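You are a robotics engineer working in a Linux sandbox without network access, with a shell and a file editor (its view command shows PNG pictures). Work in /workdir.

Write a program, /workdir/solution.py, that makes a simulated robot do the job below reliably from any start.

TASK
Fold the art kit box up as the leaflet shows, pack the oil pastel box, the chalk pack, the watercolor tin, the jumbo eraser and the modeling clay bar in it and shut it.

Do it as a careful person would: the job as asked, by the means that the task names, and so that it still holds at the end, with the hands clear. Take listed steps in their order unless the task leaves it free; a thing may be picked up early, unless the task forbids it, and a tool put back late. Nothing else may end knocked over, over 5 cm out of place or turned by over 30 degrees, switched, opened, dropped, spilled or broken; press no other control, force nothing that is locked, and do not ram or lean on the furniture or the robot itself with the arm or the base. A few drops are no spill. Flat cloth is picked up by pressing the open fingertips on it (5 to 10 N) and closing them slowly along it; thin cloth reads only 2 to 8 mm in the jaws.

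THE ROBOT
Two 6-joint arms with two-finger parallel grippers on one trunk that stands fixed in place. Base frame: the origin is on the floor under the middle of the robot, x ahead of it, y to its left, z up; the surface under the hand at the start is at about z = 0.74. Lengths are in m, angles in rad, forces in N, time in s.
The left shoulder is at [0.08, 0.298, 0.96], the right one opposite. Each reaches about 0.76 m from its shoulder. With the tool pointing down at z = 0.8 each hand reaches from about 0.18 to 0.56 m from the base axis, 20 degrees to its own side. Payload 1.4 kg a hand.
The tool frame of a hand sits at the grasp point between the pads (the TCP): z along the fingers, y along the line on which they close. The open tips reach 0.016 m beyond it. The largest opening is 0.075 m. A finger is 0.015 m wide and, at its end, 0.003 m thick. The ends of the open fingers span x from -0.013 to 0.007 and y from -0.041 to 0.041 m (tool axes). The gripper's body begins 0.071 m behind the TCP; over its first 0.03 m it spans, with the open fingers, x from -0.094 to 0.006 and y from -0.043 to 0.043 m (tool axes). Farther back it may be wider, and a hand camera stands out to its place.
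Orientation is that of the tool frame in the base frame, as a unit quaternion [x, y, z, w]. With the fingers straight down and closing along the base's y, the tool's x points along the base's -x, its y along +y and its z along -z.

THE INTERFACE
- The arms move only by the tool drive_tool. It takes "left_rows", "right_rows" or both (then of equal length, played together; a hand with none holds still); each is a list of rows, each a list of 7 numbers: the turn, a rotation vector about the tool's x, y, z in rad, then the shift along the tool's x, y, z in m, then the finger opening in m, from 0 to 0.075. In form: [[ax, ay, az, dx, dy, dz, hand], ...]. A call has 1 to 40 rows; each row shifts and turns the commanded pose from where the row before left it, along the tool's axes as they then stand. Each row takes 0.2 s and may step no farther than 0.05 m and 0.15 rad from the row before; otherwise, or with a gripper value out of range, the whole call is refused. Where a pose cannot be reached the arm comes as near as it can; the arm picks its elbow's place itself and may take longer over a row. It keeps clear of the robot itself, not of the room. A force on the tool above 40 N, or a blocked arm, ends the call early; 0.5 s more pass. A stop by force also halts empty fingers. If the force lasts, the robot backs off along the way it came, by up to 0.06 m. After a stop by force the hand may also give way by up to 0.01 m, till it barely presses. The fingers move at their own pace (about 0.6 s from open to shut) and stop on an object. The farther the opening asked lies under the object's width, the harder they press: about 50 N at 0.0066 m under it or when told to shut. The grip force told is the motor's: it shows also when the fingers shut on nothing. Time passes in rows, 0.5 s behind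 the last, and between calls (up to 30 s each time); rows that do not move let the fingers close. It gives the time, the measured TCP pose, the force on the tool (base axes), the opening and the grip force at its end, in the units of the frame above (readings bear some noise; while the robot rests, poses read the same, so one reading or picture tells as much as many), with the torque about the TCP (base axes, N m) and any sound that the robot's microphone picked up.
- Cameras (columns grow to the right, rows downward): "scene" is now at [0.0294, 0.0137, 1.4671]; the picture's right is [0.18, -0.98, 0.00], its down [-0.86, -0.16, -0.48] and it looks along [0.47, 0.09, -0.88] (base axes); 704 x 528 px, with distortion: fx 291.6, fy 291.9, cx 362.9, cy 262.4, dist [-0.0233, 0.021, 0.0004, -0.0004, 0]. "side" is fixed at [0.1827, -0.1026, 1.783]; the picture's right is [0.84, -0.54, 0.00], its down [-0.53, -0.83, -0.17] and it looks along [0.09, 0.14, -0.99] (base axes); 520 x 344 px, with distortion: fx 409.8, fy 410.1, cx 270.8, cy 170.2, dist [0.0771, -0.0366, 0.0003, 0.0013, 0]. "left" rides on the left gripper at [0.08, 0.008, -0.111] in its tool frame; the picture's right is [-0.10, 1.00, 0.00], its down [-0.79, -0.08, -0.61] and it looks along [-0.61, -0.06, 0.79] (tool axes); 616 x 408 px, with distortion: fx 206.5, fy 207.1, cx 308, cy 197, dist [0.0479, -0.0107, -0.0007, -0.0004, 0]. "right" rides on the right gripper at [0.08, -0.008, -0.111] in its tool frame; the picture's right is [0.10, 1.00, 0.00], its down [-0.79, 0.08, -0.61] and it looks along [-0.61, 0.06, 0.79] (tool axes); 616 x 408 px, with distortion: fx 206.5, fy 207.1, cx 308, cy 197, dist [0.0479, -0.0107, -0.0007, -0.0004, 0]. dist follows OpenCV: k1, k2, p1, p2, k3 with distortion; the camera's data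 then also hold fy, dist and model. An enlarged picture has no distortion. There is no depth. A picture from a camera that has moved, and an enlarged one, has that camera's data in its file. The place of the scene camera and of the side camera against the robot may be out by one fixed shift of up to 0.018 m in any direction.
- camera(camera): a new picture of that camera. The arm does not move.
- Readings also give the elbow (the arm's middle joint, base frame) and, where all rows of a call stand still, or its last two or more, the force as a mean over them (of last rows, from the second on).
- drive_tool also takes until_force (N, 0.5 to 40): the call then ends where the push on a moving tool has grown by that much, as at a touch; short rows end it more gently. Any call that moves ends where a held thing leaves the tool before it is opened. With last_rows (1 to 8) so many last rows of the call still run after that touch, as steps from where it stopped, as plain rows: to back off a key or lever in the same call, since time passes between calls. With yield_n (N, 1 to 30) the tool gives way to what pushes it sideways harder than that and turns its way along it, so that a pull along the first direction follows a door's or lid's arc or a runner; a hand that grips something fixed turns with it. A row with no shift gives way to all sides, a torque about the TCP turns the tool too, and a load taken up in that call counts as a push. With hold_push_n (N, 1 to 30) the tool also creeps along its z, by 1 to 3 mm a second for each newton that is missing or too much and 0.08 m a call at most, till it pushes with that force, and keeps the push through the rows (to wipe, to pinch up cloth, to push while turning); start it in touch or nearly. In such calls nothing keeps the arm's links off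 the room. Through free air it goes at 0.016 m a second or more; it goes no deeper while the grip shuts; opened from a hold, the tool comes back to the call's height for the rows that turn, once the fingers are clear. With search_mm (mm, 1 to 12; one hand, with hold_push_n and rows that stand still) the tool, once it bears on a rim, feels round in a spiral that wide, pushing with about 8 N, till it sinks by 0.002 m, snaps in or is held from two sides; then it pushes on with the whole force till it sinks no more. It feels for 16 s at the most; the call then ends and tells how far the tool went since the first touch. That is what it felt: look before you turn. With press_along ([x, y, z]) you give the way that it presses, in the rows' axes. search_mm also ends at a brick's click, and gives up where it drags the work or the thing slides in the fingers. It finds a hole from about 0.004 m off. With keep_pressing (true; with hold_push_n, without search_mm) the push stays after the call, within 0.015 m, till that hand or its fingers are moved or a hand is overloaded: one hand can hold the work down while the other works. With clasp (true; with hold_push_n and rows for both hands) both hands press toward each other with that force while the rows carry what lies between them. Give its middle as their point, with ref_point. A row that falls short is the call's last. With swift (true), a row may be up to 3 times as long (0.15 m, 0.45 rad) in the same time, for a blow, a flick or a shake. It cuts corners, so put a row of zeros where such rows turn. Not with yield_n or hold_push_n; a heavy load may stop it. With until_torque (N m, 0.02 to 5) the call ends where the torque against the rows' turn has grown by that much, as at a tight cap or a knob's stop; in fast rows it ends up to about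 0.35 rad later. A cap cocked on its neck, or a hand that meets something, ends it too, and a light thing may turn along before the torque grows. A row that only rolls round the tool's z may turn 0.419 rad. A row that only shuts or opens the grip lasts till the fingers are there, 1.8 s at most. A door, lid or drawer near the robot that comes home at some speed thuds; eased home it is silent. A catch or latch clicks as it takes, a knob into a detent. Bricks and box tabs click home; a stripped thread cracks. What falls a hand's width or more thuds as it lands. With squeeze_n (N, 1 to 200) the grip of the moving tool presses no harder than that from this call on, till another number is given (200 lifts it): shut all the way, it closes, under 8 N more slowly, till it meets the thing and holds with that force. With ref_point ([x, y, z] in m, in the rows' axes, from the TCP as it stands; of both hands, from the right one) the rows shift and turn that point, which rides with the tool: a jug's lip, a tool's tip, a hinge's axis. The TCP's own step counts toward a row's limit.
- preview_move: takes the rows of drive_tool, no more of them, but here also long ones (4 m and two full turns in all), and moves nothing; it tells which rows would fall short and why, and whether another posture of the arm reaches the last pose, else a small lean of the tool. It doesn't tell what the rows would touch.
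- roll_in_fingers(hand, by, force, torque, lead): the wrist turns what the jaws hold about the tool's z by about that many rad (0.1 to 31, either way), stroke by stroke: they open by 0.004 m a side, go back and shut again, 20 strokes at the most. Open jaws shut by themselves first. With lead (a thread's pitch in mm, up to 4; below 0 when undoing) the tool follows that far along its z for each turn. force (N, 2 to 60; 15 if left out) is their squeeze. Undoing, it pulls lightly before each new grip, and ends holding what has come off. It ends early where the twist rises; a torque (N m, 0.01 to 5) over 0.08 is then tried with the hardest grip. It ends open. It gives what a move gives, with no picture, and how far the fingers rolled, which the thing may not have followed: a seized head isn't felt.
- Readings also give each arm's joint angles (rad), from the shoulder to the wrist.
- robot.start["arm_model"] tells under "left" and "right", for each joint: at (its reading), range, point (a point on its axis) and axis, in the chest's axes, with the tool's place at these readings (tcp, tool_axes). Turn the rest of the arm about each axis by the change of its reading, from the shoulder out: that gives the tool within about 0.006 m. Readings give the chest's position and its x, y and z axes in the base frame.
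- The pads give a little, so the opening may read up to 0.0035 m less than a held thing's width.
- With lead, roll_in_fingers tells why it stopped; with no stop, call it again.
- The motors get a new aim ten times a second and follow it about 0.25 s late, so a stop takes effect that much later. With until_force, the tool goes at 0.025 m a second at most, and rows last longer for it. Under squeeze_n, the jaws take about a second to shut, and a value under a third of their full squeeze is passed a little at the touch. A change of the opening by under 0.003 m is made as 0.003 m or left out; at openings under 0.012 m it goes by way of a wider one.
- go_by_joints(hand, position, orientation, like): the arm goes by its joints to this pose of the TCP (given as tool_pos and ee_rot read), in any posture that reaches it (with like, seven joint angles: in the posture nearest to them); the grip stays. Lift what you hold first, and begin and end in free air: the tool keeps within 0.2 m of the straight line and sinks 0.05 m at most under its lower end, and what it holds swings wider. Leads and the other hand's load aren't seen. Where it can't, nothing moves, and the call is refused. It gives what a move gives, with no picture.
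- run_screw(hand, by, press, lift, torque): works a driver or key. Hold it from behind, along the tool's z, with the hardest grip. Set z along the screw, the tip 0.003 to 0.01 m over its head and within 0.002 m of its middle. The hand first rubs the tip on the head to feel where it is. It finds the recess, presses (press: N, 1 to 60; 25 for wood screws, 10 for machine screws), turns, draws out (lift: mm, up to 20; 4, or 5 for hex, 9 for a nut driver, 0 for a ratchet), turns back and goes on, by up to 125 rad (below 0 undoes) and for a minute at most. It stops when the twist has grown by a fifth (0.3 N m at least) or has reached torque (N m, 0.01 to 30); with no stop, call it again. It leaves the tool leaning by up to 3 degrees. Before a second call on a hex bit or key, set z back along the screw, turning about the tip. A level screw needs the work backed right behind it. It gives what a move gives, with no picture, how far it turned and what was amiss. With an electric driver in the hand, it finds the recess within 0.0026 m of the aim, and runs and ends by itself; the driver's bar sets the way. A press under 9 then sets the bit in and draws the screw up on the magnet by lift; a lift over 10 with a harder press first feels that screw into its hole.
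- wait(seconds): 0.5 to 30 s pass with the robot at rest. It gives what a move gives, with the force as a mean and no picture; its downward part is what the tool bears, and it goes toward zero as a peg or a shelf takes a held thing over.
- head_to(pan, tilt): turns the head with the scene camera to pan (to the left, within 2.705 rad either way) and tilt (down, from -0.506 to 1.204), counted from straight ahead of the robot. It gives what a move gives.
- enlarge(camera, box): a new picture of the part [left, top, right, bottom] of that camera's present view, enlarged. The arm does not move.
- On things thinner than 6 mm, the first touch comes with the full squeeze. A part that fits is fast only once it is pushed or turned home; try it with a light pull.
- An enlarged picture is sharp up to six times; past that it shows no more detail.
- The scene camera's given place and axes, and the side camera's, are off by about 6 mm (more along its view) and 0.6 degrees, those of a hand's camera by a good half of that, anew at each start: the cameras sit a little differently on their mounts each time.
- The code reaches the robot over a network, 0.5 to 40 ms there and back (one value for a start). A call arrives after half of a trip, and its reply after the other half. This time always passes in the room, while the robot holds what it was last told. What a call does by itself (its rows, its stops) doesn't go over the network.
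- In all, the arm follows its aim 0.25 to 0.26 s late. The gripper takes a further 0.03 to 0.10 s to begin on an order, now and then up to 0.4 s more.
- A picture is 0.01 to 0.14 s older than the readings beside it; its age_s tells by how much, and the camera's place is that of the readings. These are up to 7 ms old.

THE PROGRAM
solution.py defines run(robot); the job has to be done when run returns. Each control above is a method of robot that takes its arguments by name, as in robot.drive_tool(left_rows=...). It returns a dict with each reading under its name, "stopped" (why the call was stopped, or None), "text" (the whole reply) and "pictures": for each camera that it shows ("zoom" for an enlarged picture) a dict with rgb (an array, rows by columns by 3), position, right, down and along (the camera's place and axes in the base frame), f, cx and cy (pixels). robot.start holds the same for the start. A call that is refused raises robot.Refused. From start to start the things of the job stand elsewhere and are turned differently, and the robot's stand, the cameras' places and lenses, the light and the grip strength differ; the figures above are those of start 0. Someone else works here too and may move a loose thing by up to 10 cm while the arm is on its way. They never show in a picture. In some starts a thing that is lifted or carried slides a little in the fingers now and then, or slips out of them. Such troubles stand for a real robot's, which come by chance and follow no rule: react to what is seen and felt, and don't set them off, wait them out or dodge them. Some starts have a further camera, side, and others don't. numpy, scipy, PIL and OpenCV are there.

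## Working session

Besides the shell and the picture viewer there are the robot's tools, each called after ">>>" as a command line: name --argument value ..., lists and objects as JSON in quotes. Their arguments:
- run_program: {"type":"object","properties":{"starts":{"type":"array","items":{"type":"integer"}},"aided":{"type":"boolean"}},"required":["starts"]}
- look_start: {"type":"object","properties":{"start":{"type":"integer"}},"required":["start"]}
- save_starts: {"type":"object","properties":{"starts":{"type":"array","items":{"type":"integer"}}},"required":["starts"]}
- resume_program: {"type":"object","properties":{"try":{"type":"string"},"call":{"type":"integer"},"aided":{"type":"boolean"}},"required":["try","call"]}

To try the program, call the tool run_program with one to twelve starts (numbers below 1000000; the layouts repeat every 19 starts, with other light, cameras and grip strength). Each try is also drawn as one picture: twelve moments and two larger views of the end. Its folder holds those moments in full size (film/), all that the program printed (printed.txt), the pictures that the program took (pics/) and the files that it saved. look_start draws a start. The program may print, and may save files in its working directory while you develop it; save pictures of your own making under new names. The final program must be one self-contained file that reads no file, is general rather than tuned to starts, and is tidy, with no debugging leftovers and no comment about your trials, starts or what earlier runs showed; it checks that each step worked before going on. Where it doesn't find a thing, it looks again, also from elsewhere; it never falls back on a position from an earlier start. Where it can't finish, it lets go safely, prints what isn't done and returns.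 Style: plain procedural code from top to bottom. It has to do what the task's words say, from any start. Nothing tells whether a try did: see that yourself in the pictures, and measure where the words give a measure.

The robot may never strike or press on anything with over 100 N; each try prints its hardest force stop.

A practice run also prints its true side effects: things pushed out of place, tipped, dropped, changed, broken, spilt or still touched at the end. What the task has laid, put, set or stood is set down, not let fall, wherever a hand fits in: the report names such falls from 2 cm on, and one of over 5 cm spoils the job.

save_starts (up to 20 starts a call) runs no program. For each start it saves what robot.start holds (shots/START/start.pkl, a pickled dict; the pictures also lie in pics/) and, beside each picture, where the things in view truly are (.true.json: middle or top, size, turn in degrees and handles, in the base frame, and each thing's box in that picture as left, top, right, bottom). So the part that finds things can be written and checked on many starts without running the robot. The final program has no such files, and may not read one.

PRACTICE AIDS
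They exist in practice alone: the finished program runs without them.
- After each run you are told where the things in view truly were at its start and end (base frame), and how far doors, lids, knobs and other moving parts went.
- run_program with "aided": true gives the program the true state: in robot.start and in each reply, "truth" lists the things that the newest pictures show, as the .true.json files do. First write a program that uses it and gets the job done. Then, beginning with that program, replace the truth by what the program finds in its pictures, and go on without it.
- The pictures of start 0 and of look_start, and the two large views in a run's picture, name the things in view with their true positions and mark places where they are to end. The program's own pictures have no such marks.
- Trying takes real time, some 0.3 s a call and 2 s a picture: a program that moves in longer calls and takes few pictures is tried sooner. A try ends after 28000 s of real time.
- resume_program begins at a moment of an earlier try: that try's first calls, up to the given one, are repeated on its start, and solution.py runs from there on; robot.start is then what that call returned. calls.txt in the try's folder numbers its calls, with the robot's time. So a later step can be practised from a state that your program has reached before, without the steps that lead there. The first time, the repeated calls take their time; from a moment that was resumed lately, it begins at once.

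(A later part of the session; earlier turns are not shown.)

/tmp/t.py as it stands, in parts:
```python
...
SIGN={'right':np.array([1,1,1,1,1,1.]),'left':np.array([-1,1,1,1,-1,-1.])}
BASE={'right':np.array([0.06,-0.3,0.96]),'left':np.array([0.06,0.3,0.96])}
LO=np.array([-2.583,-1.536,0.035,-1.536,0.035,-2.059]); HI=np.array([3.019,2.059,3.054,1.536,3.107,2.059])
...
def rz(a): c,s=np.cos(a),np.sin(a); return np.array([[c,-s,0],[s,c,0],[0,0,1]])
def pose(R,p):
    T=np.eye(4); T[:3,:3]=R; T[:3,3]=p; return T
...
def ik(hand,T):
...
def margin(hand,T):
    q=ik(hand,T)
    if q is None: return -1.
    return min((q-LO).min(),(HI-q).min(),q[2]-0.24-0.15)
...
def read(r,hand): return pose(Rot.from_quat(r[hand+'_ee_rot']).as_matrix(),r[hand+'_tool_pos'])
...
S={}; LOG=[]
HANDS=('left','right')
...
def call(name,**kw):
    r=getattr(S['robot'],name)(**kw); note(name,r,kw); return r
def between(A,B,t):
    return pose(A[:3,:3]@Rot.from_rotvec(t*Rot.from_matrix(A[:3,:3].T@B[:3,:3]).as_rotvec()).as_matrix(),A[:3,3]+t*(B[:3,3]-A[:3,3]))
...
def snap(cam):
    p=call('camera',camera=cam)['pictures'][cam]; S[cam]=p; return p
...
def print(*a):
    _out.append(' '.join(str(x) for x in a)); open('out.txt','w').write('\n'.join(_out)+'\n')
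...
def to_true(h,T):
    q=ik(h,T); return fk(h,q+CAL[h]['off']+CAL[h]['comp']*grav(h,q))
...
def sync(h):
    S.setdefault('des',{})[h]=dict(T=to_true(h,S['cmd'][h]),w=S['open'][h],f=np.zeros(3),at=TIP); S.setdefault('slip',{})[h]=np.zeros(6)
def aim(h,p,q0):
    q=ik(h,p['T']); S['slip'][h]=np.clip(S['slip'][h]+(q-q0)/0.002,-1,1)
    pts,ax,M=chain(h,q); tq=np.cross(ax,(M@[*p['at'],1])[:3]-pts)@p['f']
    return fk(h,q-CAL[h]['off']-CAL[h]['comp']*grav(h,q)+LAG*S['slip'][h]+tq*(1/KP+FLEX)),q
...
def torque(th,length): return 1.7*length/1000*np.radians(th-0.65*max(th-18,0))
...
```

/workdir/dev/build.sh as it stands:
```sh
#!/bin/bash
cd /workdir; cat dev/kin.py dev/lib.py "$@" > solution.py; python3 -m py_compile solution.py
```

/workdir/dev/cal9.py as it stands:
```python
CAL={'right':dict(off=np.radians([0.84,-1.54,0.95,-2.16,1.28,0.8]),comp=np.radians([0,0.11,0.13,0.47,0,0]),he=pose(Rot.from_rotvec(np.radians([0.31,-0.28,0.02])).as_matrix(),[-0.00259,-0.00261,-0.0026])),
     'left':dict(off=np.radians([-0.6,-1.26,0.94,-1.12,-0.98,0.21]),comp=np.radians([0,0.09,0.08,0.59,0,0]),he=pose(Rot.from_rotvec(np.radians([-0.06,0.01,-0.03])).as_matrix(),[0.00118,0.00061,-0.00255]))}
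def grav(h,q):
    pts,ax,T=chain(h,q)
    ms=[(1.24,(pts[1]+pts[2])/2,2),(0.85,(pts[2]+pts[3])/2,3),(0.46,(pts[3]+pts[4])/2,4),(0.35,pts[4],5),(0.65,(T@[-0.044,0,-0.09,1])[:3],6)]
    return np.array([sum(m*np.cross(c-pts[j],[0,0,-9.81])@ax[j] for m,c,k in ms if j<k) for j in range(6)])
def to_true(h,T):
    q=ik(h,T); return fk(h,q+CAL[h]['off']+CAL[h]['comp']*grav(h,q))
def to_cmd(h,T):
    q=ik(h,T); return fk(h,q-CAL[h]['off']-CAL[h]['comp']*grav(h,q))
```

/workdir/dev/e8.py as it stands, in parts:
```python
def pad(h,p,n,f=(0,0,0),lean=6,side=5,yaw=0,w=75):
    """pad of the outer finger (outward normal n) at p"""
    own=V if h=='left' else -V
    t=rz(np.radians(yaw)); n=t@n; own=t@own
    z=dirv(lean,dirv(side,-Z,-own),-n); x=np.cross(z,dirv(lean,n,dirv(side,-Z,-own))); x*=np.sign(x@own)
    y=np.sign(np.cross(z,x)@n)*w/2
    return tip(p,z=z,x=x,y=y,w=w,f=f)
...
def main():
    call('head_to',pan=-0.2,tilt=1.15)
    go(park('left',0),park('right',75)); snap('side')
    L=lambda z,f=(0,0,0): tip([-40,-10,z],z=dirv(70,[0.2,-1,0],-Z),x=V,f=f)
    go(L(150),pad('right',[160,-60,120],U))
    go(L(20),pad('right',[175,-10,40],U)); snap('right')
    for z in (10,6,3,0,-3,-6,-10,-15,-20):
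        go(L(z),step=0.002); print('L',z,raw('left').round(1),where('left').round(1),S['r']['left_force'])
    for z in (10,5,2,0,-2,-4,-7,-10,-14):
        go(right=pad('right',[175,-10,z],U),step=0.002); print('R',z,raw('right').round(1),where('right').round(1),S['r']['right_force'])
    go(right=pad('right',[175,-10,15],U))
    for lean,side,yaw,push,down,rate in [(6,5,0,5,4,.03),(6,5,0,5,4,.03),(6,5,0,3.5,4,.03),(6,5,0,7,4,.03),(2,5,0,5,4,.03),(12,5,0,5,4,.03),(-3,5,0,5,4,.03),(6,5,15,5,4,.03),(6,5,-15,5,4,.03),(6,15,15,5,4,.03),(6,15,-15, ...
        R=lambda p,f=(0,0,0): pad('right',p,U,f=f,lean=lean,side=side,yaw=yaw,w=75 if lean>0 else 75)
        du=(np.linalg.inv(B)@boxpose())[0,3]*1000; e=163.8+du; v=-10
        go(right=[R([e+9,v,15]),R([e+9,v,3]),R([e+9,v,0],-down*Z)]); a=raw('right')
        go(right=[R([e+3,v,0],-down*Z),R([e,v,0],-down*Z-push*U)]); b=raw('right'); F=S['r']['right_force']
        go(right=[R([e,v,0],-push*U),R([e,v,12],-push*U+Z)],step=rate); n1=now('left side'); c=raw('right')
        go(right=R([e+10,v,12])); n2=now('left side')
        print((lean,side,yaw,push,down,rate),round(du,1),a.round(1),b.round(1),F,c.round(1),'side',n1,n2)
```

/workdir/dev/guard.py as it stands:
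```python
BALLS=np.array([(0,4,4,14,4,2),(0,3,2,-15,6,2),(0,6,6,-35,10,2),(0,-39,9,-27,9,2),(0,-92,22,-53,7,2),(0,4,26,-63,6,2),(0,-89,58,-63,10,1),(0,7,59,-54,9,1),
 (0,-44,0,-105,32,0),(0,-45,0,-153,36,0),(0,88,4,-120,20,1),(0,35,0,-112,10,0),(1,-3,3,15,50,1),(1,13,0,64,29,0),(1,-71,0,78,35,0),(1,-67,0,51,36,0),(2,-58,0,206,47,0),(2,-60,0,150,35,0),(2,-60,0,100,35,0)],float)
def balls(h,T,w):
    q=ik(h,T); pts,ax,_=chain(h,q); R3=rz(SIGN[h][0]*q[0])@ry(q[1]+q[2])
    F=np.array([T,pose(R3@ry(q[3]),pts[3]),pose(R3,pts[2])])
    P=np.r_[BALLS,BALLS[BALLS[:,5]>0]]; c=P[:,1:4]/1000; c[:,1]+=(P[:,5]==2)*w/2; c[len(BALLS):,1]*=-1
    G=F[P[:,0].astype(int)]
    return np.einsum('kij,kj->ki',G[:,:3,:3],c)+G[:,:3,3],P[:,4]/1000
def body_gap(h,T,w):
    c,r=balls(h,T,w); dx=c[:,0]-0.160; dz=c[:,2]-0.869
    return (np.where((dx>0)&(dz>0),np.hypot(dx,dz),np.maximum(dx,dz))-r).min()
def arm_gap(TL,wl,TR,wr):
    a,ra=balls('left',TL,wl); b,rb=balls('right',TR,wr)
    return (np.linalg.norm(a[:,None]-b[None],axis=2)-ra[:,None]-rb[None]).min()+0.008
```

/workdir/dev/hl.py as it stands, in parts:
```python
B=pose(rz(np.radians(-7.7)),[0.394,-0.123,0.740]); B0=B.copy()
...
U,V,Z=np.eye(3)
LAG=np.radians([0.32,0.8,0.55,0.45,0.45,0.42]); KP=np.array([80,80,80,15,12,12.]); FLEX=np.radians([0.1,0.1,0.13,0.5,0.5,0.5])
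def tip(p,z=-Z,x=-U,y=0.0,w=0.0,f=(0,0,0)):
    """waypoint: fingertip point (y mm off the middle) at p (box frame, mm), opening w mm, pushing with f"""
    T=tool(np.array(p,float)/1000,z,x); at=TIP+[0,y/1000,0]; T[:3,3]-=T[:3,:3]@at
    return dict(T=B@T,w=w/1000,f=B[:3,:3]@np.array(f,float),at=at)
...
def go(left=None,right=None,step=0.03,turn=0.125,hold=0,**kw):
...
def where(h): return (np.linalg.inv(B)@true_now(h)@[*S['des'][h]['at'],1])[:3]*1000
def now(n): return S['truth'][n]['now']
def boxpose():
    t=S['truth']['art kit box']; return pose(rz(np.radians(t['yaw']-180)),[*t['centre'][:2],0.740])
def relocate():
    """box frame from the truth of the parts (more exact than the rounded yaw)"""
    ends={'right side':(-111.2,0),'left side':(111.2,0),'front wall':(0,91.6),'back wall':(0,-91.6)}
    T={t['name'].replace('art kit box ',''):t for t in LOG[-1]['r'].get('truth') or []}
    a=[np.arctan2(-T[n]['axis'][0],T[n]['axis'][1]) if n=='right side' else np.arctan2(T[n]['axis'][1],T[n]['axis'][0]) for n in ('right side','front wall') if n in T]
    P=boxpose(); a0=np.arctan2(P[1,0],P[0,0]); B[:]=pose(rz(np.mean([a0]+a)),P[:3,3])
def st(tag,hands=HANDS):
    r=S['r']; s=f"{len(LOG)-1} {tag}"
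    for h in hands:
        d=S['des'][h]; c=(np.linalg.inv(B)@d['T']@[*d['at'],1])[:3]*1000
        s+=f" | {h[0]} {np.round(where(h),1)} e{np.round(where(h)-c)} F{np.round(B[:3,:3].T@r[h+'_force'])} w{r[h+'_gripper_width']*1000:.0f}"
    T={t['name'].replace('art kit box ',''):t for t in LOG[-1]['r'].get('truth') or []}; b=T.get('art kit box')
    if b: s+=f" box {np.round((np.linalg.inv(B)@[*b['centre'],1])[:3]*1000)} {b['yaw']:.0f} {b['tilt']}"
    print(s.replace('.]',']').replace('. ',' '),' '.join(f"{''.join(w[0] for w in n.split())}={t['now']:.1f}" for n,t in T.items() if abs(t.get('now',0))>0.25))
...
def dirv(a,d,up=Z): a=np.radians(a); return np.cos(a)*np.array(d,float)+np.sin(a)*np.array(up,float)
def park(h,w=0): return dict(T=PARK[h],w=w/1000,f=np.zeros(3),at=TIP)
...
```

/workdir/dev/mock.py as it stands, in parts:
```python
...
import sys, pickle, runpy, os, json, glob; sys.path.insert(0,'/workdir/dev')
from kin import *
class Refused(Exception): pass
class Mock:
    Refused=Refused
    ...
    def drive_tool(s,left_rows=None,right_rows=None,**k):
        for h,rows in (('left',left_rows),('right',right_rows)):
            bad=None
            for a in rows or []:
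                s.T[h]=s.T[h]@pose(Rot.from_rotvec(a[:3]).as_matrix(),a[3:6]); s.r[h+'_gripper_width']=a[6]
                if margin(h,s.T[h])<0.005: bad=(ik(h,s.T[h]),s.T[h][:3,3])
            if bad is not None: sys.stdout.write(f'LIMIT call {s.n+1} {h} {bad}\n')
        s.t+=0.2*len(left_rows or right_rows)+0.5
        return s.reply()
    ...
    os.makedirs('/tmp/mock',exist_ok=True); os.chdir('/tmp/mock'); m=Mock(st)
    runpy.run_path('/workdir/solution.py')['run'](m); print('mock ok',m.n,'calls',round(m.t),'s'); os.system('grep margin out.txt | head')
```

```bash
cd /workdir; sed -i 's/(2,5,0,5,4,.03),(12,5,0,5,4,.03),(-3,5,0,5,4,.03)/(4,5,0,5,4,.03),(9,5,0,5,4,.03)/' dev/e8.py; dev/build.sh dev/guard.py dev/cal9.py dev/hl.py dev/e8.py; python3 dev/mock.py 9
```

```text
   margin 46 right None [ 0.1383 -0.0109  0.0367]
mock ok 45 calls 51 s
```

```bash
cd /workdir; sed -i 's/tip(\[-40,-10,z\]/tip([-40,-55,z]/; s/\[175,-10,/[175,-55,/g; s/v=-10/v=-55/; s/dirv(70,\[0.2,-1,0\],-Z)/dirv(62,[0.3,-1,0],-Z)/' dev/e8.py; dev/build.sh dev/guard.py dev/cal9.py dev/hl.py dev/e8.py; python3 dev/mock.py 9
```

```text
   margin 74 right None [ 0.139  -0.0495  0.0333]
mock ok 73 calls 83 s
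```

```bash
cd /workdir; sed -i 's/(6,-8,15,5,4,.03),(6,-8,-15,5,4,.03),/(6,25,15,5,4,.03),(6,25,-15,5,4,.03),/' dev/e8.py; dev/build.sh dev/guard.py dev/cal9.py dev/hl.py dev/e8.py; python3 dev/mock.py 9
```

```text
mock ok 85 calls 98 s
```

>>> run_program --starts '[9]' --aided true

```text
start 9: the program ran to its end; ended at 5 s after 5 calls; force stops 0; side effects: none; picture: runs/021_start9/film.png
truly, at the start (base frame, m): art kit box middle [0.394, -0.123, 0.741], turned 172.0 degrees; oil pastel box middle [0.494, 0.243, 0.754], turned -76.0 degrees; art kit box inside top [0.394, -0.125, 0.743], turned 172.0 degrees; chalk pack middle [0.416, 0.239, 0.755], turned -80.0 degrees; watercolor tin middle [0.347, 0.213, 0.753], turned -76.0 degrees; jumbo eraser middle [0.281, 0.212, 0.754], turned -80.0 degrees; modeling clay bar middle [0.227, 0.188, 0.755], turned -76.0 degrees; art kit box right side middle [0.257, -0.105, 0.741], turned to 0.0 degrees (shut 90.0, open 0.0); art kit box right front ear middle [0.273, 0.012, 0.741], turned to -0.0 degrees (shut 90.0, open 0.0); art kit box front wall middle [0.41, -0.006, 0.741], turned to -0.0 degrees (shut 90.0, open 0.0); art kit box wall top middle [0.414, 0.024, 0.741], turned to -0.0 degrees (shut 90.0, open 0.0); supplies mat middle [0.366, 0.223, 0.742], turned -78.0 degrees; art kit box right back ear middle [0.242, -0.221, 0.741], turned to 0.0 degrees (shut 90.0, open 0.0); art kit box inner wall middle [0.418, 0.053, 0.741], turned to -0.0 degrees (shut 90.0, open 0.0); art kit box back wall middle [0.378, -0.24, 0.741], turned to -0.0 degrees (shut 90.0, open 0.0); art kit box left front ear middle [0.546, -0.025, 0.741], turned to -0.0 degrees (shut 90.0, open 0.0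)
truly, at the end (base frame, m): art kit box middle [0.394, -0.123, 0.741], turned 172.0 degrees; oil pastel box middle [0.494, 0.243, 0.754], turned -76.0 degrees; art kit box inside top [0.394, -0.125, 0.743], turned 172.0 degrees; chalk pack middle [0.416, 0.239, 0.755], turned -80.0 degrees; watercolor tin middle [0.347, 0.213, 0.753], turned -76.0 degrees; jumbo eraser middle [0.281, 0.212, 0.754], turned -80.0 degrees; modeling clay bar middle [0.227, 0.188, 0.755], turned -76.0 degrees; art kit box lid flap middle [0.349, -0.46, 0.741], turned to 0.0 degrees (shut 90.0, open 0.0); art kit box right lid wing middle [0.236, -0.339, 0.741], turned to 0.0 degrees (shut 90.0, open 0.0); supplies mat middle [0.366, 0.223, 0.742], turned -78.0 degrees; art kit box lid middle [0.363, -0.352, 0.741], turned to 0.0 degrees (shut 90.0, open 0.0); art kit box left lid wing middle [0.49, -0.373, 0.741], turned to 0.0 degrees (shut 90.0, open 0.0); art kit box right back ear middle [0.242, -0.221, 0.741], turned to 0.0 degrees (shut 90.0, open 0.0); art kit box back wall middle [0.378, -0.24, 0.741], turned to -0.0 degrees (shut 90.0, open 0.0); art kit box left back ear middle [0.515, -0.258, 0.741], turned to 0.0 degrees (shut 90.0, open 0.0); art kit box inner wall middle [0.418, 0.053, 0.741], turned to -0.0 degrees (shut 90.0, open 0.0)
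truly, parts that move: art kit box right side turns from 90 (shut) to 0 (open) degrees: 0 at the start, 0 to 0 on the way, 0 at the end; art kit box right front ear turns from 90 (shut) to 0 (open) degrees: -0 at the start, -0 to -0 on the way, -0 at the end; art kit box front wall turns from 90 (shut) to 0 (open) degrees: -0 at the start, -0 to -0 on the way, -0 at the end; art kit box wall top turns from 90 (shut) to 0 (open) degrees: -0 at the start, -0 to -0 on the way, -0 at the end; art kit box right back ear turns from 90 (shut) to 0 (open) degrees: 0 at the start, 0 to 0 on the way, 0 at the end; art kit box inner wall turns from 90 (shut) to 0 (open) degrees: -0 at the start, -0 to -0 on the way, -0 at the end; art kit box back wall turns from 90 (shut) to 0 (open) degrees: -0 at the start, -0 to -0 on the way, -0 at the end; art kit box left front ear turns from 90 (shut) to 0 (open) degrees: -0 at the start, -0 to -0 on the way, -0 at the end
```

```bash
cd /workdir; cut -c1-220 $(ls -dt runs/*|head -1)/out.txt
```

```text
PREVIEW 4 left hand would fall short: row 19, 20 (row 19: the arm would meet the other arm; short by 0.009 m and 0.035 rad; another posture of the arm reaches the last pose)
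right hand would fall short: row 20 (row 20: the arm would meet the other arm; short by 0.012 m and 0.052 rad; another posture of the ar
```

```bash
cd /workdir; cat > dev/vec.py <<'EOF'
def vrot(axis,a):
    c,s=np.cos(a),np.sin(a); R=np.zeros(np.shape(a)+(3,3)); i,j=(axis+1)%3,(axis+2)%3
    R[...,axis,axis]=1; R[...,i,i]=c; R[...,j,j]=c; R[...,i,j]=-s; R[...,j,i]=s
    return R
def vik(h,T):
    s=SIGN[h]; R=T[...,:3,:3]; w=T[...,:3,3]-R@[0.044,0,0.1663]-BASE[h]
    a1=np.arctan2(w[...,1],w[...,0]); M=vrot(2,-a1)@R
    a5=-np.arcsin(np.clip(M[...,1,2],-1,1)); pit=np.arctan2(M[...,0,2],M[...,2,2])%(2*np.pi); a6=np.arctan2(M[...,1,0],M[...,1,1])
    r=np.hypot(w[...,0],w[...,1])-0.02-0.074*np.sin(pit); z=w[...,2]-0.074*np.cos(pit)
    L1=0.264; L2=np.hypot(0.245,0.06); off=np.arctan2(0.06,0.245)
    b=np.arccos(np.clip((r*r+z*z-L1*L1-L2*L2)/(2*L1*L2),-1,1)); q2=np.arctan2(r,z)-np.arctan2(L2*np.sin(b),L1+L2*np.cos(b)); q3=b+off
    return np.stack([s[0]*a1,q2,q3,pit-q2-q3,s[4]*a5+np.pi/2,s[5]*a6],-1)
def vmargin(h,T):
    q=vik(h,T); return np.minimum(np.minimum(q-LO,HI-q).min(-1),(q[...,2]-0.39)*0.5)
ALL=np.r_[BALLS,BALLS[BALLS[:,5]>0]]; FLIP=np.r_[np.ones(len(BALLS)),-np.ones(len(ALL)-len(BALLS))]; RAD=ALL[:,4]/1000
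def vballs(h,T,w):
    q=vik(h,T); R3=vrot(2,SIGN[h][0]*q[...,0])@vrot(1,q[...,1]+q[...,2]); R4=R3@vrot(1,q[...,3])
    wr=T[...,:3,3]-T[...,:3,:3]@[0.044,0,0.1663]-R4@[0,0,0.074]; el=wr-R3@[-0.06,0,0.245]
    c=np.broadcast_to(ALL[:,1:4]/1000,T.shape[:-2]+(len(ALL),3)).copy(); c[...,1]=(c[...,1]+(ALL[:,5]==2)*np.asarray(w)[...,None]/2)*FLIP
    k=ALL[:,0].astype(int); R=np.stack([T[...,:3,:3],R4,R3],-3)[...,k,:,:]; o=np.stack([T[...,:3,3],wr,el],-2)[...,k,:]
    return (R@c[...,None])[...,0]+o
def vbody(c):
    dx=c[...,0]-0.160; dz=c[...,2]-0.869
    return (np.where((dx>0)&(dz>0),np.hypot(dx,dz),np.maximum(dx,dz))-RAD).min(-1)
def vgap(a,b):
    """a: (n,k,3), b: (m,k,3) -> (n,) least gap to any of b"""
    from scipy.spatial.distance import cdist
    d=cdist(a.reshape(-1,3),b.reshape(-1,3))-np.tile(RAD,len(b))
    return (d.min(1).reshape(len(a),-1)-RAD).min(1)+0.008
def other(h): return 'left' if h=='right' else 'right'
def room(h,path):
    T=np.array([p['T'] for p in path]); c=vballs(h,T,np.array([p['w'] for p in path])); return vmargin(h,T).min(),vbody(c).min()
def best_hold(h,spots,work,w=0,tilts=(0,12,24,36),want=0.03):
    """tool axes and spot (box frame) that keep clear of the other hand's path"""
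    cand=[]
    for p in spots:
        for t in tilts:
            for az in (range(0,360,30) if t else [0]):
                z=dirv(t,-Z,-rz(np.radians(az))@U)
                for ro in range(0,360,20): cand.append((p,z,rz(np.radians(ro))@U,t))
    T=np.array([tip(p,z,x,w=w)['T'] for p,z,x,t in cand]); m=vmargin(h,T); ok=np.where(m>0.12)[0]
    c=vballs(h,T[ok],np.full(len(ok),w/1000)); b=vballs(other(h),np.array([p['T'] for p in work]),np.array([p['w'] for p in work]))
    low=(c[...,2]-RAD-0.74)[:,ALL[:,3]!=4].min(-1)
    g=np.minimum(vbody(c),vgap(c,b)); s=np.minimum(g,want)-0.0003*np.array([cand[i][3] for i in ok])+0.02*np.minimum(m[ok],0.3)-0.00005*np.array([np.hypot(*cand[i][0][:2]) for i in ok])-(low<0.01)
    i=np.argmax(s); p,z,x,t=cand[ok[i]]; print('hold',h,p,'tilt',t,z.round(2),x.round(2),'gap',g[i].round(3),'margin',m[ok[i]].round(2))
    return lambda dz=0,f=(0,0,0): tip(np.array(p)+dz*Z,z,x,w=w,f=f)
EOF
python3 - <<'EOF'
import re
s=open('/workdir/dev/mock.py').read()
s=s.replace("from kin import *\n","from kin import *\nexec(open('/workdir/dev/guard.py').read())\n")
old=s[s.index("        for h,rows in (('left'"):s.index("        s.t+=0.2")]
new='''        bad={}
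        for i in range(len(left_rows or right_rows)):
            for h,rows in (('left',left_rows),('right',right_rows)):
                if not rows: continue
                a=rows[i]; s.T[h]=s.T[h]@pose(Rot.from_rotvec(a[:3]).as_matrix(),a[3:6]); s.r[h+'_gripper_width']=a[6]
                if margin(h,s.T[h])<0.005: bad[h+' LIMIT']=(ik(h,s.T[h]),s.T[h][:3,3])
                elif body_gap(h,s.T[h],a[6])<0.006: bad[h+' BODY']=min(bad.get(h+' BODY',1),round(body_gap(h,s.T[h],a[6]),3))
            if all(ik(h,s.T[h]) is not None for h in SIGN):
                g=arm_gap(s.T['left'],s.r['left_gripper_width'],s.T['right'],s.r['right_gripper_width'])
                if g<0.008: bad['ARMS']=min(bad.get('ARMS',1),round(g,3))
        if bad: sys.stdout.write(f'call {s.n+1} {bad}\\n')
'''
s=s.replace(old,new).replace("grep margin out.txt | head","grep -E \\'margin|hold\\' out.txt | head -20")
open('/workdir/dev/mock.py','w').write(s)
s=open('/workdir/dev/e8.py').read()
s=s.replace("    L=lambda z,f=(0,0,0): tip([-40,-55,z],z=dirv(62,[0.3,-1,0],-Z),x=V,f=f)\n","    L=best_hold('left',[(u,v,0) for u in (-60,-20) for v in (-20,20,50)],[pad('right',[164,-55,0],U,side=s,yaw=y) for s in (0,25) for y in (-15,15)])\n")
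open('/workdir/dev/e8.py','w').write(s)
EOF
cat > dev/b.sh <<'EOF'
#!/bin/bash
cd /workdir; e=$1; shift; dev/build.sh dev/guard.py dev/cal9.py dev/hl.py dev/vec.py dev/$e.py; python3 dev/mock.py 9 "$@"
EOF
cat > dev/o.sh <<'EOF'
#!/bin/bash
cd /workdir; d=$(ls -dt runs/*|head -1); echo $d; cut -c1-${1:-230} $d/out.txt
EOF
chmod +x dev/*.sh; dev/b.sh e8
```

```text
hold left (-20, 20, 0) tilt 0 [-0.  0. -1.] [0.77 0.64 0.  ] gap 0.038 margin 0.25
   margin 4 left [ 0.9703  1.0094  0.6069  1.5253  1.5708 -1.4848] [-0.0285  0.0424  0.169 ]
mock ok 3 calls 4 s
```

```bash
cd /workdir; sed -i "s/go(L(150),pad('right',\[160,-60,120\],U))/go(L(90),pad('right',[160,-80,90],U,side=20))/" dev/e8.py; dev/b.sh e8
```

```text
hold left (-20, 20, 0) tilt 0 [-0.  0. -1.] [0.77 0.64 0.  ] gap 0.038 margin 0.25
mock ok 85 calls 97 s
```

>>> run_program --starts '[9]' --aided true

```text
start 9: the program ran to its end; ended at 90 s after 146 calls; force stops 1, the hardest at 40 N; side effects: art box is still touched; picture: runs/022_start9/film.png
truly, at the start (base frame, m): art kit box middle [0.394, -0.123, 0.741], turned 172.0 degrees; oil pastel box middle [0.494, 0.243, 0.754], turned -76.0 degrees; art kit box inside top [0.394, -0.125, 0.743], turned 172.0 degrees; chalk pack middle [0.416, 0.239, 0.755], turned -80.0 degrees; watercolor tin middle [0.347, 0.213, 0.753], turned -76.0 degrees; jumbo eraser middle [0.281, 0.212, 0.754], turned -80.0 degrees; modeling clay bar middle [0.227, 0.188, 0.755], turned -76.0 degrees; art kit box right side middle [0.257, -0.105, 0.741], turned to 0.0 degrees (shut 90.0, open 0.0); art kit box right front ear middle [0.273, 0.012, 0.741], turned to -0.0 degrees (shut 90.0, open 0.0); art kit box front wall middle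 [0.41, -0.006, 0.741], turned to -0.0 degrees (shut 90.0, open 0.0); art kit box wall top middle [0.414, 0.024, 0.741], turned to -0.0 degrees (shut 90.0, open 0.0); supplies mat middle [0.366, 0.223, 0.742], turned -78.0 degrees; art kit box right back ear middle [0.242, -0.221, 0.741], turned to 0.0 degrees (shut 90.0, open 0.0); art kit box inner wall middle [0.418, 0.053, 0.741], turned to -0.0 degrees (shut 90.0, open 0.0); art kit box back wall middle [0.378, -0.24, 0.741], turned to -0.0 degrees (shut 90.0, open 0.0); art kit box left front ear middle [0.546, -0.025, 0.741], turned to -0.0 degrees (shut 90.0, open 0.0)
truly, at the end (base frame, m): art kit box middle [0.33, -0.096, 0.741], turned 155.0 degrees; oil pastel box middle [0.494, 0.243, 0.754], turned -76.0 degrees; art kit box inside top [0.33, -0.098, 0.743], turned 155.0 degrees; chalk pack middle [0.416, 0.239, 0.755], turned -80.0 degrees; watercolor tin middle [0.347, 0.213, 0.753], turned -76.0 degrees; jumbo eraser middle [0.281, 0.212, 0.754], turned -80.0 degrees; modeling clay bar middle [0.227, 0.188, 0.755], turned -76.0 degrees; art kit box left side middle [0.455, -0.155, 0.742], turned to 0.0 degrees (shut 90.0, open 0.0); art kit box left back ear middle [0.405, -0.262, 0.742], turned to 0.0 degrees (shut 90.0, open 0.0); art kit box front wall middle [0.381, 0.011, 0.742], turned to 0.0 degrees (shut 90.0, open 0.0); art kit box wall top middle [0.394, 0.038, 0.742], turned to 0.0 degrees (shut 90.0, open 0.0); art kit box back wall middle [0.28, -0.203, 0.741], turned to 0.0 degrees (shut 90.0, open 0.0); art kit box left front ear middle [0.505, -0.049, 0.742], turned to 0.0 degrees (shut 90.0, open 0.0); art kit box inner wall middle [0.406, 0.064, 0.742], turned to 0.0 degrees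 (shut 90.0, open 0.0); art kit box right side middle [0.205, -0.037, 0.742], turned to 0.0 degrees (shut 90.0, open 0.0); art kit box right front ear middle [0.256, 0.069, 0.742], turned to 0.1 degrees (shut 90.0, open 0.0)
truly, parts that move: art kit box right side turns from 90 (shut) to 0 (open) degrees: 0 at the start, 0 to 0.1 on the way, 0 at the end; art kit box right front ear turns from 90 (shut) to 0 (open) degrees: -0 at the start, -0 to 0.1 on the way, 0.1 at the end; art kit box front wall turns from 90 (shut) to 0 (open) degrees: -0 at the start, -0 to 0.1 on the way, 0 at the end; art kit box wall top turns from 90 (shut) to 0 (open) degrees: -0 at the start, -0 to -0 on the way, 0 at the end; art kit box right back ear turns from 90 (shut) to 0 (open) degrees: 0 at the start, 0 to 0 on the way, 0 at the end; art kit box inner wall turns from 90 (shut) to 0 (open) degrees: -0 at the start, -0 to -0 on the way, 0 at the end; art kit box back wall turns from 90 (shut) to 0 (open) degrees: -0 at the start, -0 to -0 on the way, 0 at the end; art kit box left front ear turns from 90 (shut) to 0 (open) degrees: -0 at the start, -0 to -0 on the way, 0 at the end
```

```bash
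cd /workdir; dev/o.sh
```

```text
runs/022_start9
hold left (-20, 20, 0) tilt 0 [-0.  0. -1.] [0.77 0.64 0.  ] gap 0.038 margin 0.25
L 10 [-20.2  19.7   9.3] [-20.2  19.6   9.2] [0.6, 0.4, 0.9]
L 6 [-20.   19.4   6.1] [-20.   19.2   6.1] [0.5, 0.0, 1.5]
L 3 [-19.8  19.5   3.7] [-19.7  19.4   3.9] [-0.2, -0.4, 3.0]
L 0 [-19.7  19.5   3.6] [-19.6  19.4   4.2] [0.1, -0.9, 3.1]
L -3 [-19.7  19.5   3.4] [-19.6  19.4   4.3] [-0.2, -0.3, 5.7]
L -6 [-19.8  19.3   3.4] [-19.7  19.1   4.9] [0.6, -3.2, 5.8]
L -10 [-19.8  19.4   3.2] [-19.7  19.2   5.2] [-1.0, -0.5, 7.2]
L -15 [-19.3  20.1   2.7] [-19.2  19.9   5.3] [-1.2, 1.2, 10.3]
L -20 [-19.2  20.1   2.5] [-19.1  19.9   5.8] [-0.9, -1.3, 9.6]
R 10 [174.  -56.    8.7] [173.7 -56.2   8.4] [6.8, 1.1, 1.0]
R 5 [172.9 -55.    4.3] [172.5 -55.    4. ] [0.0, -0.6, 2.8]
R 2 [173.5 -54.7   0.9] [173.1 -54.7   0.6] [3.9, 1.5, 0.8]
R 0 [172.8 -54.9  -1.4] [172.2 -54.9  -1.7] [-6.4, -1.4, 2.1]
R -2 [172.5 -55.   -3.2] [172.  -55.   -3.5] [-2.4, -0.9, 1.3]
R -4 [173.1 -54.7  -4.3] [172.7 -54.6  -4.4] [-0.5, -1.4, 2.5]
R -7 [173.2 -54.5  -4.4] [172.9 -54.4  -4. ] [0.7, -0.5, 2.6]
R -10 [173.3 -54.4  -4.5] [173.  -54.4  -3.9] [2.6, 0.8, 3.7]
R -14 [173.3 -54.7  -4.7] [173.  -54.6  -3.5] [-2.1, -0.8, 4.7]
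(6, 5, 0, 5, 4, 0.03) -0.0 [165.7 -56.4  -4.9] [161.6 -55.7  -4.2] [10.4, -0.1, 3.6] [161.1 -55.8   3. ] side 6.9 0.3
(6, 5, 0, 5, 4, 0.03) -0.0 [169.7 -56.   -4.8] [162.  -53.9  -4.3] [13.8, 0.3, 2.8] [160.7 -54.1   2.2] side 6.5 0.0
(6, 5, 0, 3.5, 4, 0.03) -0.0 [167.2 -56.7  -4.8] [164.  -54.7  -4.2] [12.3, 0.5, 3.1] [144.  -59.3   5.4] side 0.9 0.9
   ! stopped in row 3 (right hand): the force on the tool passed its limit at 40 N (the readings are from after the stop); the commanded pose is now the measured one ['stopped in row 3 (right hand): the force on the tool passed it
(6, 5, 0, 7, 4, 0.03) -0.0 [130.4 -56.8   0.6] [163.  -54.1  -4.8] [11.6, -0.9, 4.8] [140.2 -60.4  -0.6] side 3.0 1.0
(4, 5, 0, 5, 4, 0.03) -18.5 [149.8 -57.8  -4.3] [144.4 -58.   -4.1] [11.0, -1.3, 3.4] [131.3 -59.    1.4] side 5.0 0.8
(9, 5, 0, 5, 4, 0.03) -25.8 [144.1 -54.   -4. ] [138.8 -51.8  -3.1] [11.7, 0.5, 2.4] [118.1 -55.3   4. ] side 1.1 1.1
(6, 5, 15, 5, 4, 0.03) -32.2 [136.8 -55.2  -3.8] [129.6 -55.3  -3.7] [-0.4, -3.4, 4.3] [104.8 -58.2   3.9] side 0.5 0.5
(6, 5, -15, 5, 4, 0.03) -38.4 [131.5 -53.8  -3.7] [128.1 -54.4  -3.6] [11.9, -0.8, 3.5] [102.6 -57.4   0.6] side 3.4 0.9
(6, 15, 15, 5, 4, 0.03) -48.0 [120.2 -55.3  -2.2] [115.5 -53.8  -2. ] [10.7, -1.5, 4.0] [ 84.9 -58.    2.5] side -0.0 -0.0
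(6, 15, -15, 5, 4, 0.03) -53.2 [115.1 -55.6  -2.6] [111.4 -56.   -2.3] [8.8, -1.2, 4.7] [ 88.8 -58.6   1.9] side 2.4 1.2
(6, 0, 0, 5, 4, 0.03) -57.6 [113.2 -53.7  -3.7] [109.6 -54.1  -3.6] [9.2, 0.2, 3.8] [ 86.9 -57.6   0.9] side 3.6 0.7
(6, 25, 15, 5, 4, 0.03) -61.8 [108.1 -55.1  -1.5] [104.6 -52.7  -1.2] [8.0, -1.6, 5.4] [ 75.9 -54.2   3.7] side 0.0 0.0
PREVIEW 75 right hand would fall short: row 3 (row 3: the arm would meet the other arm; short by 0.01 m and 0.035 rad; no clear posture reaches the last pose from here; it does with the tool turned by [-0.227, 0.087, 0.07] rad abo
```

```bash
cd /workdir; sed -i 's/FLEX=np.radians(\[0.1,0.1,0.13,0.5,0.5,0.5\])/FLEX=np.radians([0.05,0.05,0.06,0.4,0.4,0.4])/' dev/hl.py; cat >> dev/vec.py <<'EOF'
def pad(h,p,n,f=(0,0,0),lean=6,side=5,yaw=0,w=75):
    """pad of the outer finger (outward normal n) at p"""
    own=V if h=='left' else -V
    t=rz(np.radians(yaw)); n=t@n; own=t@own
    z=dirv(lean,dirv(side,-Z,-own),-n); x=np.cross(z,dirv(lean,n,dirv(side,-Z,-own))); x*=np.sign(x@own)
    y=np.sign(np.cross(z,x)@n)*w/2
    return tip(p,z=z,x=x,y=y,w=w,f=f)
def raw(h): return (np.linalg.inv(B)@to_true(h,read(S['r'],h))@[*S['des'][h]['at'],1])[:3]*1000
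def bp():
    P=boxpose(); return f"box {P[0,3]:.3f} {P[1,3]:.3f} {np.degrees(np.arctan2(P[1,0],P[0,0])):.0f}"
def drag(x,y,a,press=5):
    A=B.copy(); G=pose(rz(np.radians(a)),[x,y,0.74])
    spot={'left':[0,70,3],'right':[0,-200,3]}
    def at(t,dz=0,f=0):
        B[:]=between(A,G,t); r={h:tip(np.array(spot[h])+dz*Z,dirv(10,-Z,-V if h=='left' else V),dirv(45,-U,V if h=='left' else -V),f=-f*Z) for h in HANDS}; B[:]=A; return r
    go(**at(0,80)); go(**at(0,10)); go(**at(0,0,press),step=0.005)
    go(**at(1,0,press),step=0.008,turn=0.03); st('dragged'); go(**at(1,0,0),step=0.005); go(**at(1,60)); snap('side'); relocate(); print(bp())
EOF
cat > dev/e9.py <<'EOF'
def main():
    call('head_to',pan=-0.2,tilt=1.15)
    go(park('left',0),park('right',0)); snap('side')
    drag(0.36,-0.13,-20); drag(0.385,-0.15,-15)
    v=-60
    L=best_hold('left',[(u,v,3) for u in (-40,0) for v in (-20,20)],[pad('right',[164,v,0],U,side=s,yaw=y) for s in (0,25) for y in (-15,15)])
    go(L(40),pad('right',[160,v-20,70],U,side=15))
    go(L(8),pad('right',[175,v,30],U)); snap('right')
    go(L(0),step=0.003); M0=read(S['r'],'left')
    r=call('drive_tool',left_rows=[[0,0,0,0,0,0,0]]*15,hold_push_n=18,keep_pressing=True); print(r['text'][:150],r['left_force'],r['time'],raw('left'))
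    for lean,side,yaw,push,down in [(6,5,0,5,2),(6,5,0,3.5,2),(6,5,0,7,2),(6,5,0,7,4),(4,5,0,6,2),(12,5,0,6,2),(6,5,15,6,2),(6,5,-15,6,2),(6,15,15,6,2),(6,15,-15,6,2),(6,0,0,6,2),(6,25,15,6,2),(6,25,-15,6,2),(6,15,0,6,2)]:
        R=lambda p,f=(0,0,0): pad('right',p,U,f=f,lean=lean,side=side,yaw=yaw)
        du=(np.linalg.inv(B)@boxpose()@[0.164,v/1000,0,1])[0]*1000; e=du
        go(right=[R([e+9,v,15]),R([e+9,v,3]),R([e+9,v,-4],-down*Z)]); a=raw('right')
        go(right=[R([e+3,v,-4],-down*Z),R([e,v,-4],-down*Z-push*U)]); b=raw('right'); F=S['r']['right_force']
        go(right=[R([e,v,-4],-push*U),R([e,v,8],-push*U+Z)]); n1=now('left side'); c=raw('right')
        go(right=R([e+10,v,12])); n2=now('left side')
        print((lean,side,yaw,push,down),round(du,1),a.round(1),b.round(1),F,c.round(1),'side',n1,n2)
    print(S['r']['left_force'],raw('left'))
    r=call('drive_tool',left_rows=[[0,0,0,0,0,-0.03,0]]); print(r['text'][:150],r['left_force'],raw('left'))
EOF
dev/b.sh e9
```

```text
   margin 14 left [ 0.8062  1.4401  0.342   1.2685  1.4217 -0.2265] [0.0046 0.0434 0.0189]
mock ok 13 calls 18 s
```

```bash
cd /workdir; sed -i "s/'left':\[0,70,3\]/'left':[-20,120,3]/; s/dirv(10,-Z,-V if/dirv(15,-Z,-V if/" dev/vec.py; dev/b.sh e9
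```

```text
hold left (-40, 20, 3) tilt 0 [-0.  0. -1.] [0.77 0.64 0.  ] gap 0.051 margin 0.32
call 46 {'right LIMIT': (array([ 0.2188,  1.3716,  0.4315,  1.5331,  1.3895, -1.2416]), array([ 0.5208, -0.2088,  0.7765]))}
mock ok 79 calls 91 s
```

```bash
cd /workdir; sed -i "s/(12,5,0,6,2)/(8,15,0,6,2)/" dev/e9.py; dev/b.sh e9
```

```text
hold left (-40, 20, 3) tilt 0 [-0.  0. -1.] [0.77 0.64 0.  ] gap 0.051 margin 0.32
mock ok 79 calls 91 s
```

>>> run_program --starts '[9]' --aided true

```text
start 9: the program ran to its end; ended at 95 s after 151 calls; force stops 1, the hardest at 40 N; side effects: none; picture: runs/023_start9/film.png
truly, at the start (base frame, m): art kit box middle [0.394, -0.123, 0.741], turned 172.0 degrees; oil pastel box middle [0.494, 0.243, 0.754], turned -76.0 degrees; art kit box inside top [0.394, -0.125, 0.743], turned 172.0 degrees; chalk pack middle [0.416, 0.239, 0.755], turned -80.0 degrees; watercolor tin middle [0.347, 0.213, 0.753], turned -76.0 degrees; jumbo eraser middle [0.281, 0.212, 0.754], turned -80.0 degrees; modeling clay bar middle [0.227, 0.188, 0.755], turned -76.0 degrees; art kit box right side middle [0.257, -0.105, 0.741], turned to 0.0 degrees (shut 90.0, open 0.0); art kit box right front ear middle [0.273, 0.012, 0.741], turned to -0.0 degrees (shut 90.0, open 0.0); art kit box front wall middle [0.41, -0.006, 0.741], turned to -0.0 degrees (shut 90.0, open 0.0); art kit box wall top middle [0.414, 0.024, 0.741], turned to -0.0 degrees (shut 90.0, open 0.0); supplies mat middle [0.366, 0.223, 0.742], turned -78.0 degrees; art kit box right back ear middle [0.242, -0.221, 0.741], turned to 0.0 degrees (shut 90.0, open 0.0); art kit box inner wall middle [0.418, 0.053, 0.741], turned to -0.0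 degrees (shut 90.0, open 0.0); art kit box back wall middle [0.378, -0.24, 0.741], turned to -0.0 degrees (shut 90.0, open 0.0); art kit box left front ear middle [0.546, -0.025, 0.741], turned to -0.0 degrees (shut 90.0, open 0.0)
truly, at the end (base frame, m): art kit box middle [0.32, -0.122, 0.741], turned 162.0 degrees; oil pastel box middle [0.494, 0.243, 0.754], turned -76.0 degrees; art kit box inside top [0.32, -0.124, 0.743], turned 162.0 degrees; chalk pack middle [0.416, 0.239, 0.755], turned -80.0 degrees; watercolor tin middle [0.347, 0.213, 0.753], turned -76.0 degrees; jumbo eraser middle [0.281, 0.212, 0.754], turned -80.0 degrees; modeling clay bar middle [0.227, 0.188, 0.755], turned -76.0 degrees; art kit box left side middle [0.452, -0.165, 0.741], turned to -0.0 degrees (shut 90.0, open 0.0); art kit box left back ear middle [0.415, -0.277, 0.742], turned to 0.1 degrees (shut 90.0, open 0.0); art kit box front wall middle [0.357, -0.01, 0.742], turned to 0.0 degrees (shut 90.0, open 0.0); art kit box wall top middle [0.367, 0.019, 0.742], turned to 0.1 degrees (shut 90.0, open 0.0); art kit box back wall middle [0.283, -0.234, 0.741], turned to 0.0 degrees (shut 90.0, open 0.0); art kit box inner wall middle [0.376, 0.047, 0.742], turned to 0.0 degrees (shut 90.0, open 0.0); art kit box left front ear middle [0.488, -0.054, 0.742], turned to 0.2 degrees (shut 90.0, open 0.0); art kit box right side middle [0.189, -0.079, 0.742], turned to 0.1 degrees (shut 90.0, open 0.0); art kit box right front ear middle [0.226, 0.033, 0.742], turned to 0.0 degrees (shut 90.0, open 0.0)
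truly, parts that move: art kit box right side turns from 90 (shut) to 0 (open) degrees: 0 at the start, 0 to 0.1 on the way, 0.1 at the end; art kit box right front ear turns from 90 (shut) to 0 (open) degrees: -0 at the start, -0 to -0 on the way, 0 at the end; art kit box front wall turns from 90 (shut) to 0 (open) degrees: -0 at the start, -0 to -0 on the way, 0 at the end; art kit box wall top turns from 90 (shut) to 0 (open) degrees: -0 at the start, -0 to 0.1 on the way, 0.1 at the end; art kit box right back ear turns from 90 (shut) to 0 (open) degrees: 0 at the start, 0 to 0 on the way, 0 at the end; art kit box inner wall turns from 90 (shut) to 0 (open) degrees: -0 at the start, -0 to -0 on the way, 0 at the end; art kit box back wall turns from 90 (shut) to 0 (open) degrees: -0 at the start, -0 to -0 on the way, 0 at the end; art kit box left front ear turns from 90 (shut) to 0 (open) degrees: -0 at the start, -0 to 0.2 on the way, 0.2 at the end
```

```bash
cd /workdir; dev/o.sh
```

```text
runs/023_start9
7 dragged | l [-28.4 116.4   3.2] e[-2  6  0] F[-3  3  5] w0 | r [ -55.7 -208.2    4.2] e[20 -1  1] F[ 5 -0 -0] w0 box [-9 -5  2] 169 0 
box 0.383 -0.127 -11
14 dragged | l [-22.2 113.9   2.8] e[-16  15  -0] F[-10   7   8] w0 | r [  -4.9 -210.4    3.7] e[ 2 11  1] F[3 2 3] w0 box [ 1 -7  2] 168 0 
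box 0.384 -0.139 -12
hold left (-40, 20, 3) tilt 0 [-0.  0. -1.] [0.77 0.64 0.  ] gap 0.051 margin 0.3
time: 30.9
left_tool_pos: [0.3463, -0.1119, 0.7622]
left_ee_rot: [0.973, 0.23, 0.018, -0.013]
left_force: [-5.8, 4.6, 17.1]
left_mean force: [-3.64, 4 [-5.8, 4.6, 17.1] 30.9 [-41.3674  22.7388   1.9483]
(6, 5, 0, 5, 2) 164.3 [168.4 -60.9  -4.3] [164.6 -61.1  -3.9] [11.7, -0.8, 1.5] [160.9 -61.    1.3] side 5.2 0.7
(6, 5, 0, 3.5, 2) 164.3 [173.  -63.1  -4.2] [166.2 -60.4  -3.7] [8.7, -0.5, 1.3] [161.1 -61.6   0.9] side 5.1 8.4
(6, 5, 0, 7, 2) 165.3 [173.2 -59.8  -4. ] [162.7 -58.   -4.1] [6.9, -1.6, 0.0] [160.5 -58.    1.1] side 5.4 0.2
(6, 5, 0, 7, 4) 165.3 [172.2 -62.1  -4.2] [165.5 -60.3  -4.5] [4.7, -1.8, 5.6] [160.9 -59.3  -0.5] side 3.1 0.8
(4, 5, 0, 6, 2) 165.3 [174.1 -61.2  -4.2] [164.5 -60.8  -4.3] [3.4, -2.5, 3.0] [161.1 -60.3  -0.3] side 3.8 1.1
(8, 15, 0, 6, 2) 165.3 [172.7 -60.8  -3.2] [161.4 -58.6  -2.8] [11.3, -1.5, 2.4] [160.7 -58.6   2.2] side 6.3 0.6
(6, 5, 15, 6, 2) 165.3 [173.3 -59.4  -4.1] [163.6 -59.6  -3.9] [3.3, -2.2, 4.3] [163.3 -59.6  -0.5] side 3.5 0.6
(6, 5, -15, 6, 2) 165.3 [171.5 -59.1  -4.2] [162.1 -58.9  -4.1] [-0.7, -3.3, 3.2] [162.5 -58.5   1.8] side 5.7 0.2
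(6, 15, 15, 6, 2) 165.3 [173.3 -60.8  -3. ] [163.3 -59.   -3.5] [3.0, -1.8, 3.5] [142.9 -61.8   2. ] side 0.0 0.0
(6, 15, -15, 6, 2) 165.5 [173.5 -59.7  -3.5] [165.6 -60.1  -3. ] [9.6, -2.1, 2.3] [162.  -59.8   1.2] side 3.5 1.0
(6, 0, 0, 6, 2) 165.5 [171.3 -59.5  -4.5] [161.6 -59.4  -4.6] [1.0, -2.0, 2.5] [161.9 -59.4   0.9] side 6.1 0.1
   ! stopped in row 7 (right hand): the force on the tool passed its limit at 40 N (the readings are from after the stop); the commanded pose is now the measured one ['stopped in row 7 (right hand): the force on the tool passed it
(6, 25, 15, 6, 2) 165.5 [137.4 -71.    2.4] [166.8 -58.4  -2.1] [5.6, -3.3, 5.3] [131.  -60.9   0.6] side -0.0 -0.0
(6, 25, -15, 6, 2) 131.5 [137.9 -61.5  -1.5] [131.4 -62.2  -1.5] [2.6, -1.9, 5.2] [107.7 -61.6   0.1] side -0.0 -0.0
(6, 15, 0, 6, 2) 108.9 [117.9 -60.3  -2.1] [110.8 -60.6  -2. ] [6.7, -1.8, 5.3] [ 89.  -65.1   0.3] side -0.0 -0.0
[0.1, -1.1, 1.6] [-42.1035  24.7555   5.3122]
time: 95.3
left_tool_pos: [0.3426, -0.1064, 0.7755]
left_ee_rot: [0.973, 0.225, 0.025, -0.034]
left_force: [-0.5, -0.3, -2.9]
left_moment: [0.0, -0.03 [-0.5, -0.3, -2.9] [-46.096   27.8023  15.1928]
```

```bash
cd /workdir; cat >> dev/vec.py <<'EOF'
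def press(h,n=18):
    r=call('drive_tool',**{h+'_rows':[[0,0,0,0,0,0,S['open'][h]]]*15},hold_push_n=n,keep_pressing=True,press_along=[float(a) for a in S['cmd'][h][:3,:3].T@-Z])
    if r['stopped']: print('press',r['stopped'])
def jump(h,p):
    """absolute move in free air"""
    if h not in S.get('des',{}): sync(h)
    q0=ik(h,to_true(h,read(S['r'],h))); C,q=aim(h,p,q0)
    call('go_by_joints',hand=h,position=[float(a) for a in C[:3,3]],orientation=[float(a) for a in Rot.from_matrix(C[:3,:3]).as_quat()],like=[float(a) for a in np.insert(ik(h,C),2,0)])
    S['cmd'][h]=C; S['des'][h]=dict(p,w=S['open'][h])
def unpress(h,p):
    up=S['cmd'][h][:3,:3].T@Z*0.025
    call('drive_tool',**{h+'_rows':[[0,0,0,*map(float,up),S['open'][h]]]*3}); print('unpress',raw(h).round(1)); jump(h,p)
L=52.6
def lift_path(h,n,v,e=111.2,zt=-2,yaw=-12):
    at=lambda d,z: n*(e+d)+v*V+z*Z
    R=lambda p,f=(0,0,0): pad(h,p,n,f=f,side=8,yaw=yaw)
    def edge(th):
        a=np.radians(th); rad=np.cos(a)*n+np.sin(a)*Z; tan=-np.sin(a)*n+np.cos(a)*Z
        return R(at(0,zt)+L*rad,f=-6.5*rad+torque(th,176)/L*1000*tan)
    land=[R(at(L+8,15)),R(at(L+8,zt+4))],[R(at(L+8,zt-1),-2*Z)]
    push=[R(at(L+3,zt-1),-2*Z),R(at(L,zt-1),-2*Z-6.5*n)]
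    return land,push,edge
def fold_path(h,n,v,e=111.2,zt=-2,deep=14):
    at=lambda d,z: n*(e+d)+v*V+(z+zt)*Z
    def way(th,k=1):
        a=np.radians(th)
        if th<=90: return pad(h,at(L*np.cos(a)+1.5*np.sin(a),1.5+L*np.sin(a)-deep),n,f=-k*n*torque(th,176)/(L/1000*np.sin(a))*np.interp(th,[80,90],[1,1.3]),side=8,w=np.interp(th,[40,90],[75,40]))
        r=L-deep
        return pad(h,at(r*np.cos(a)+1.5*np.sin(a),1.5+r*np.sin(a)-1.5*np.cos(a)),n,f=k*torque(th,176)/r*1000*(-np.sin(a)*n+np.cos(a)*Z),side=8,w=40)
    return at,way
EOF
cat > dev/e10.py <<'EOF'
def main():
    call('head_to',pan=-0.2,tilt=1.15)
    go(park('left',0),park('right',75)); snap('side')
    v=-65; n=U; h='right'
    land,push,edge=lift_path(h,n,v,zt=-3); at,way=fold_path(h,n,v,zt=-3)
    H=best_hold('left',[(u,v,3) for u in (-60,-30,0) for v in (-20,20,40)],push+[edge(45)]+[way(t) for t in (30,60,90,120,150,160)])
    go(H(60),pad('right',[160,v-20,70],U,side=15))
    go(H(8),land[0]); snap('right')
    go(H(0),land[1],step=0.002); press('left'); st('hold')
    go(right=push); st('push')
    for t in (15,30,45): go(right=[edge(t-7),edge(t)]); st(f'edge {t}',[h])
    snap('right')
    go(right=[dict(edge(35),f=-3*dirv(35,n)),dict(edge(25),f=np.zeros(3)),pad(h,at(L+8,22),n,side=8),pad(h,at(L+8,5),n,side=8)]); st('off',[h])
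    go(right=[pad(h,at(L-2,5),n,side=8),way(30)]); st('30',[h])
    for t in (45,60,75,90,105,120,135,150): go(right=[way(t-7),way(t)]); st(f'way {t}',[h]); t in (90,150) and snap('right')
    go(right=[way(t,(t-85)/65) for t in (135,120,105,90)]+[pad(h,at(15,45),n,w=45,side=8),pad(h,at(15,80),n,w=45,side=8)]); st('up')
    unpress('left',H(70)); st('end'); snap('side')
EOF
dev/b.sh e10
```

```text
hold left (-60, 20, 3) tilt 0 [-0.  0. -1.] [0.77 0.64 0.  ] gap 0.04 margin 0.38
8 hold | l [-63.5  22.4  -5.9] e[-3  2 -9] F[-1  1  0] w0 | r [161.4 -66.7 -21.2] e[-10  -2 -17] F[0 1 1] w75 box [-0  0  1] 172 0 
mock ok 29 calls 31 s
```

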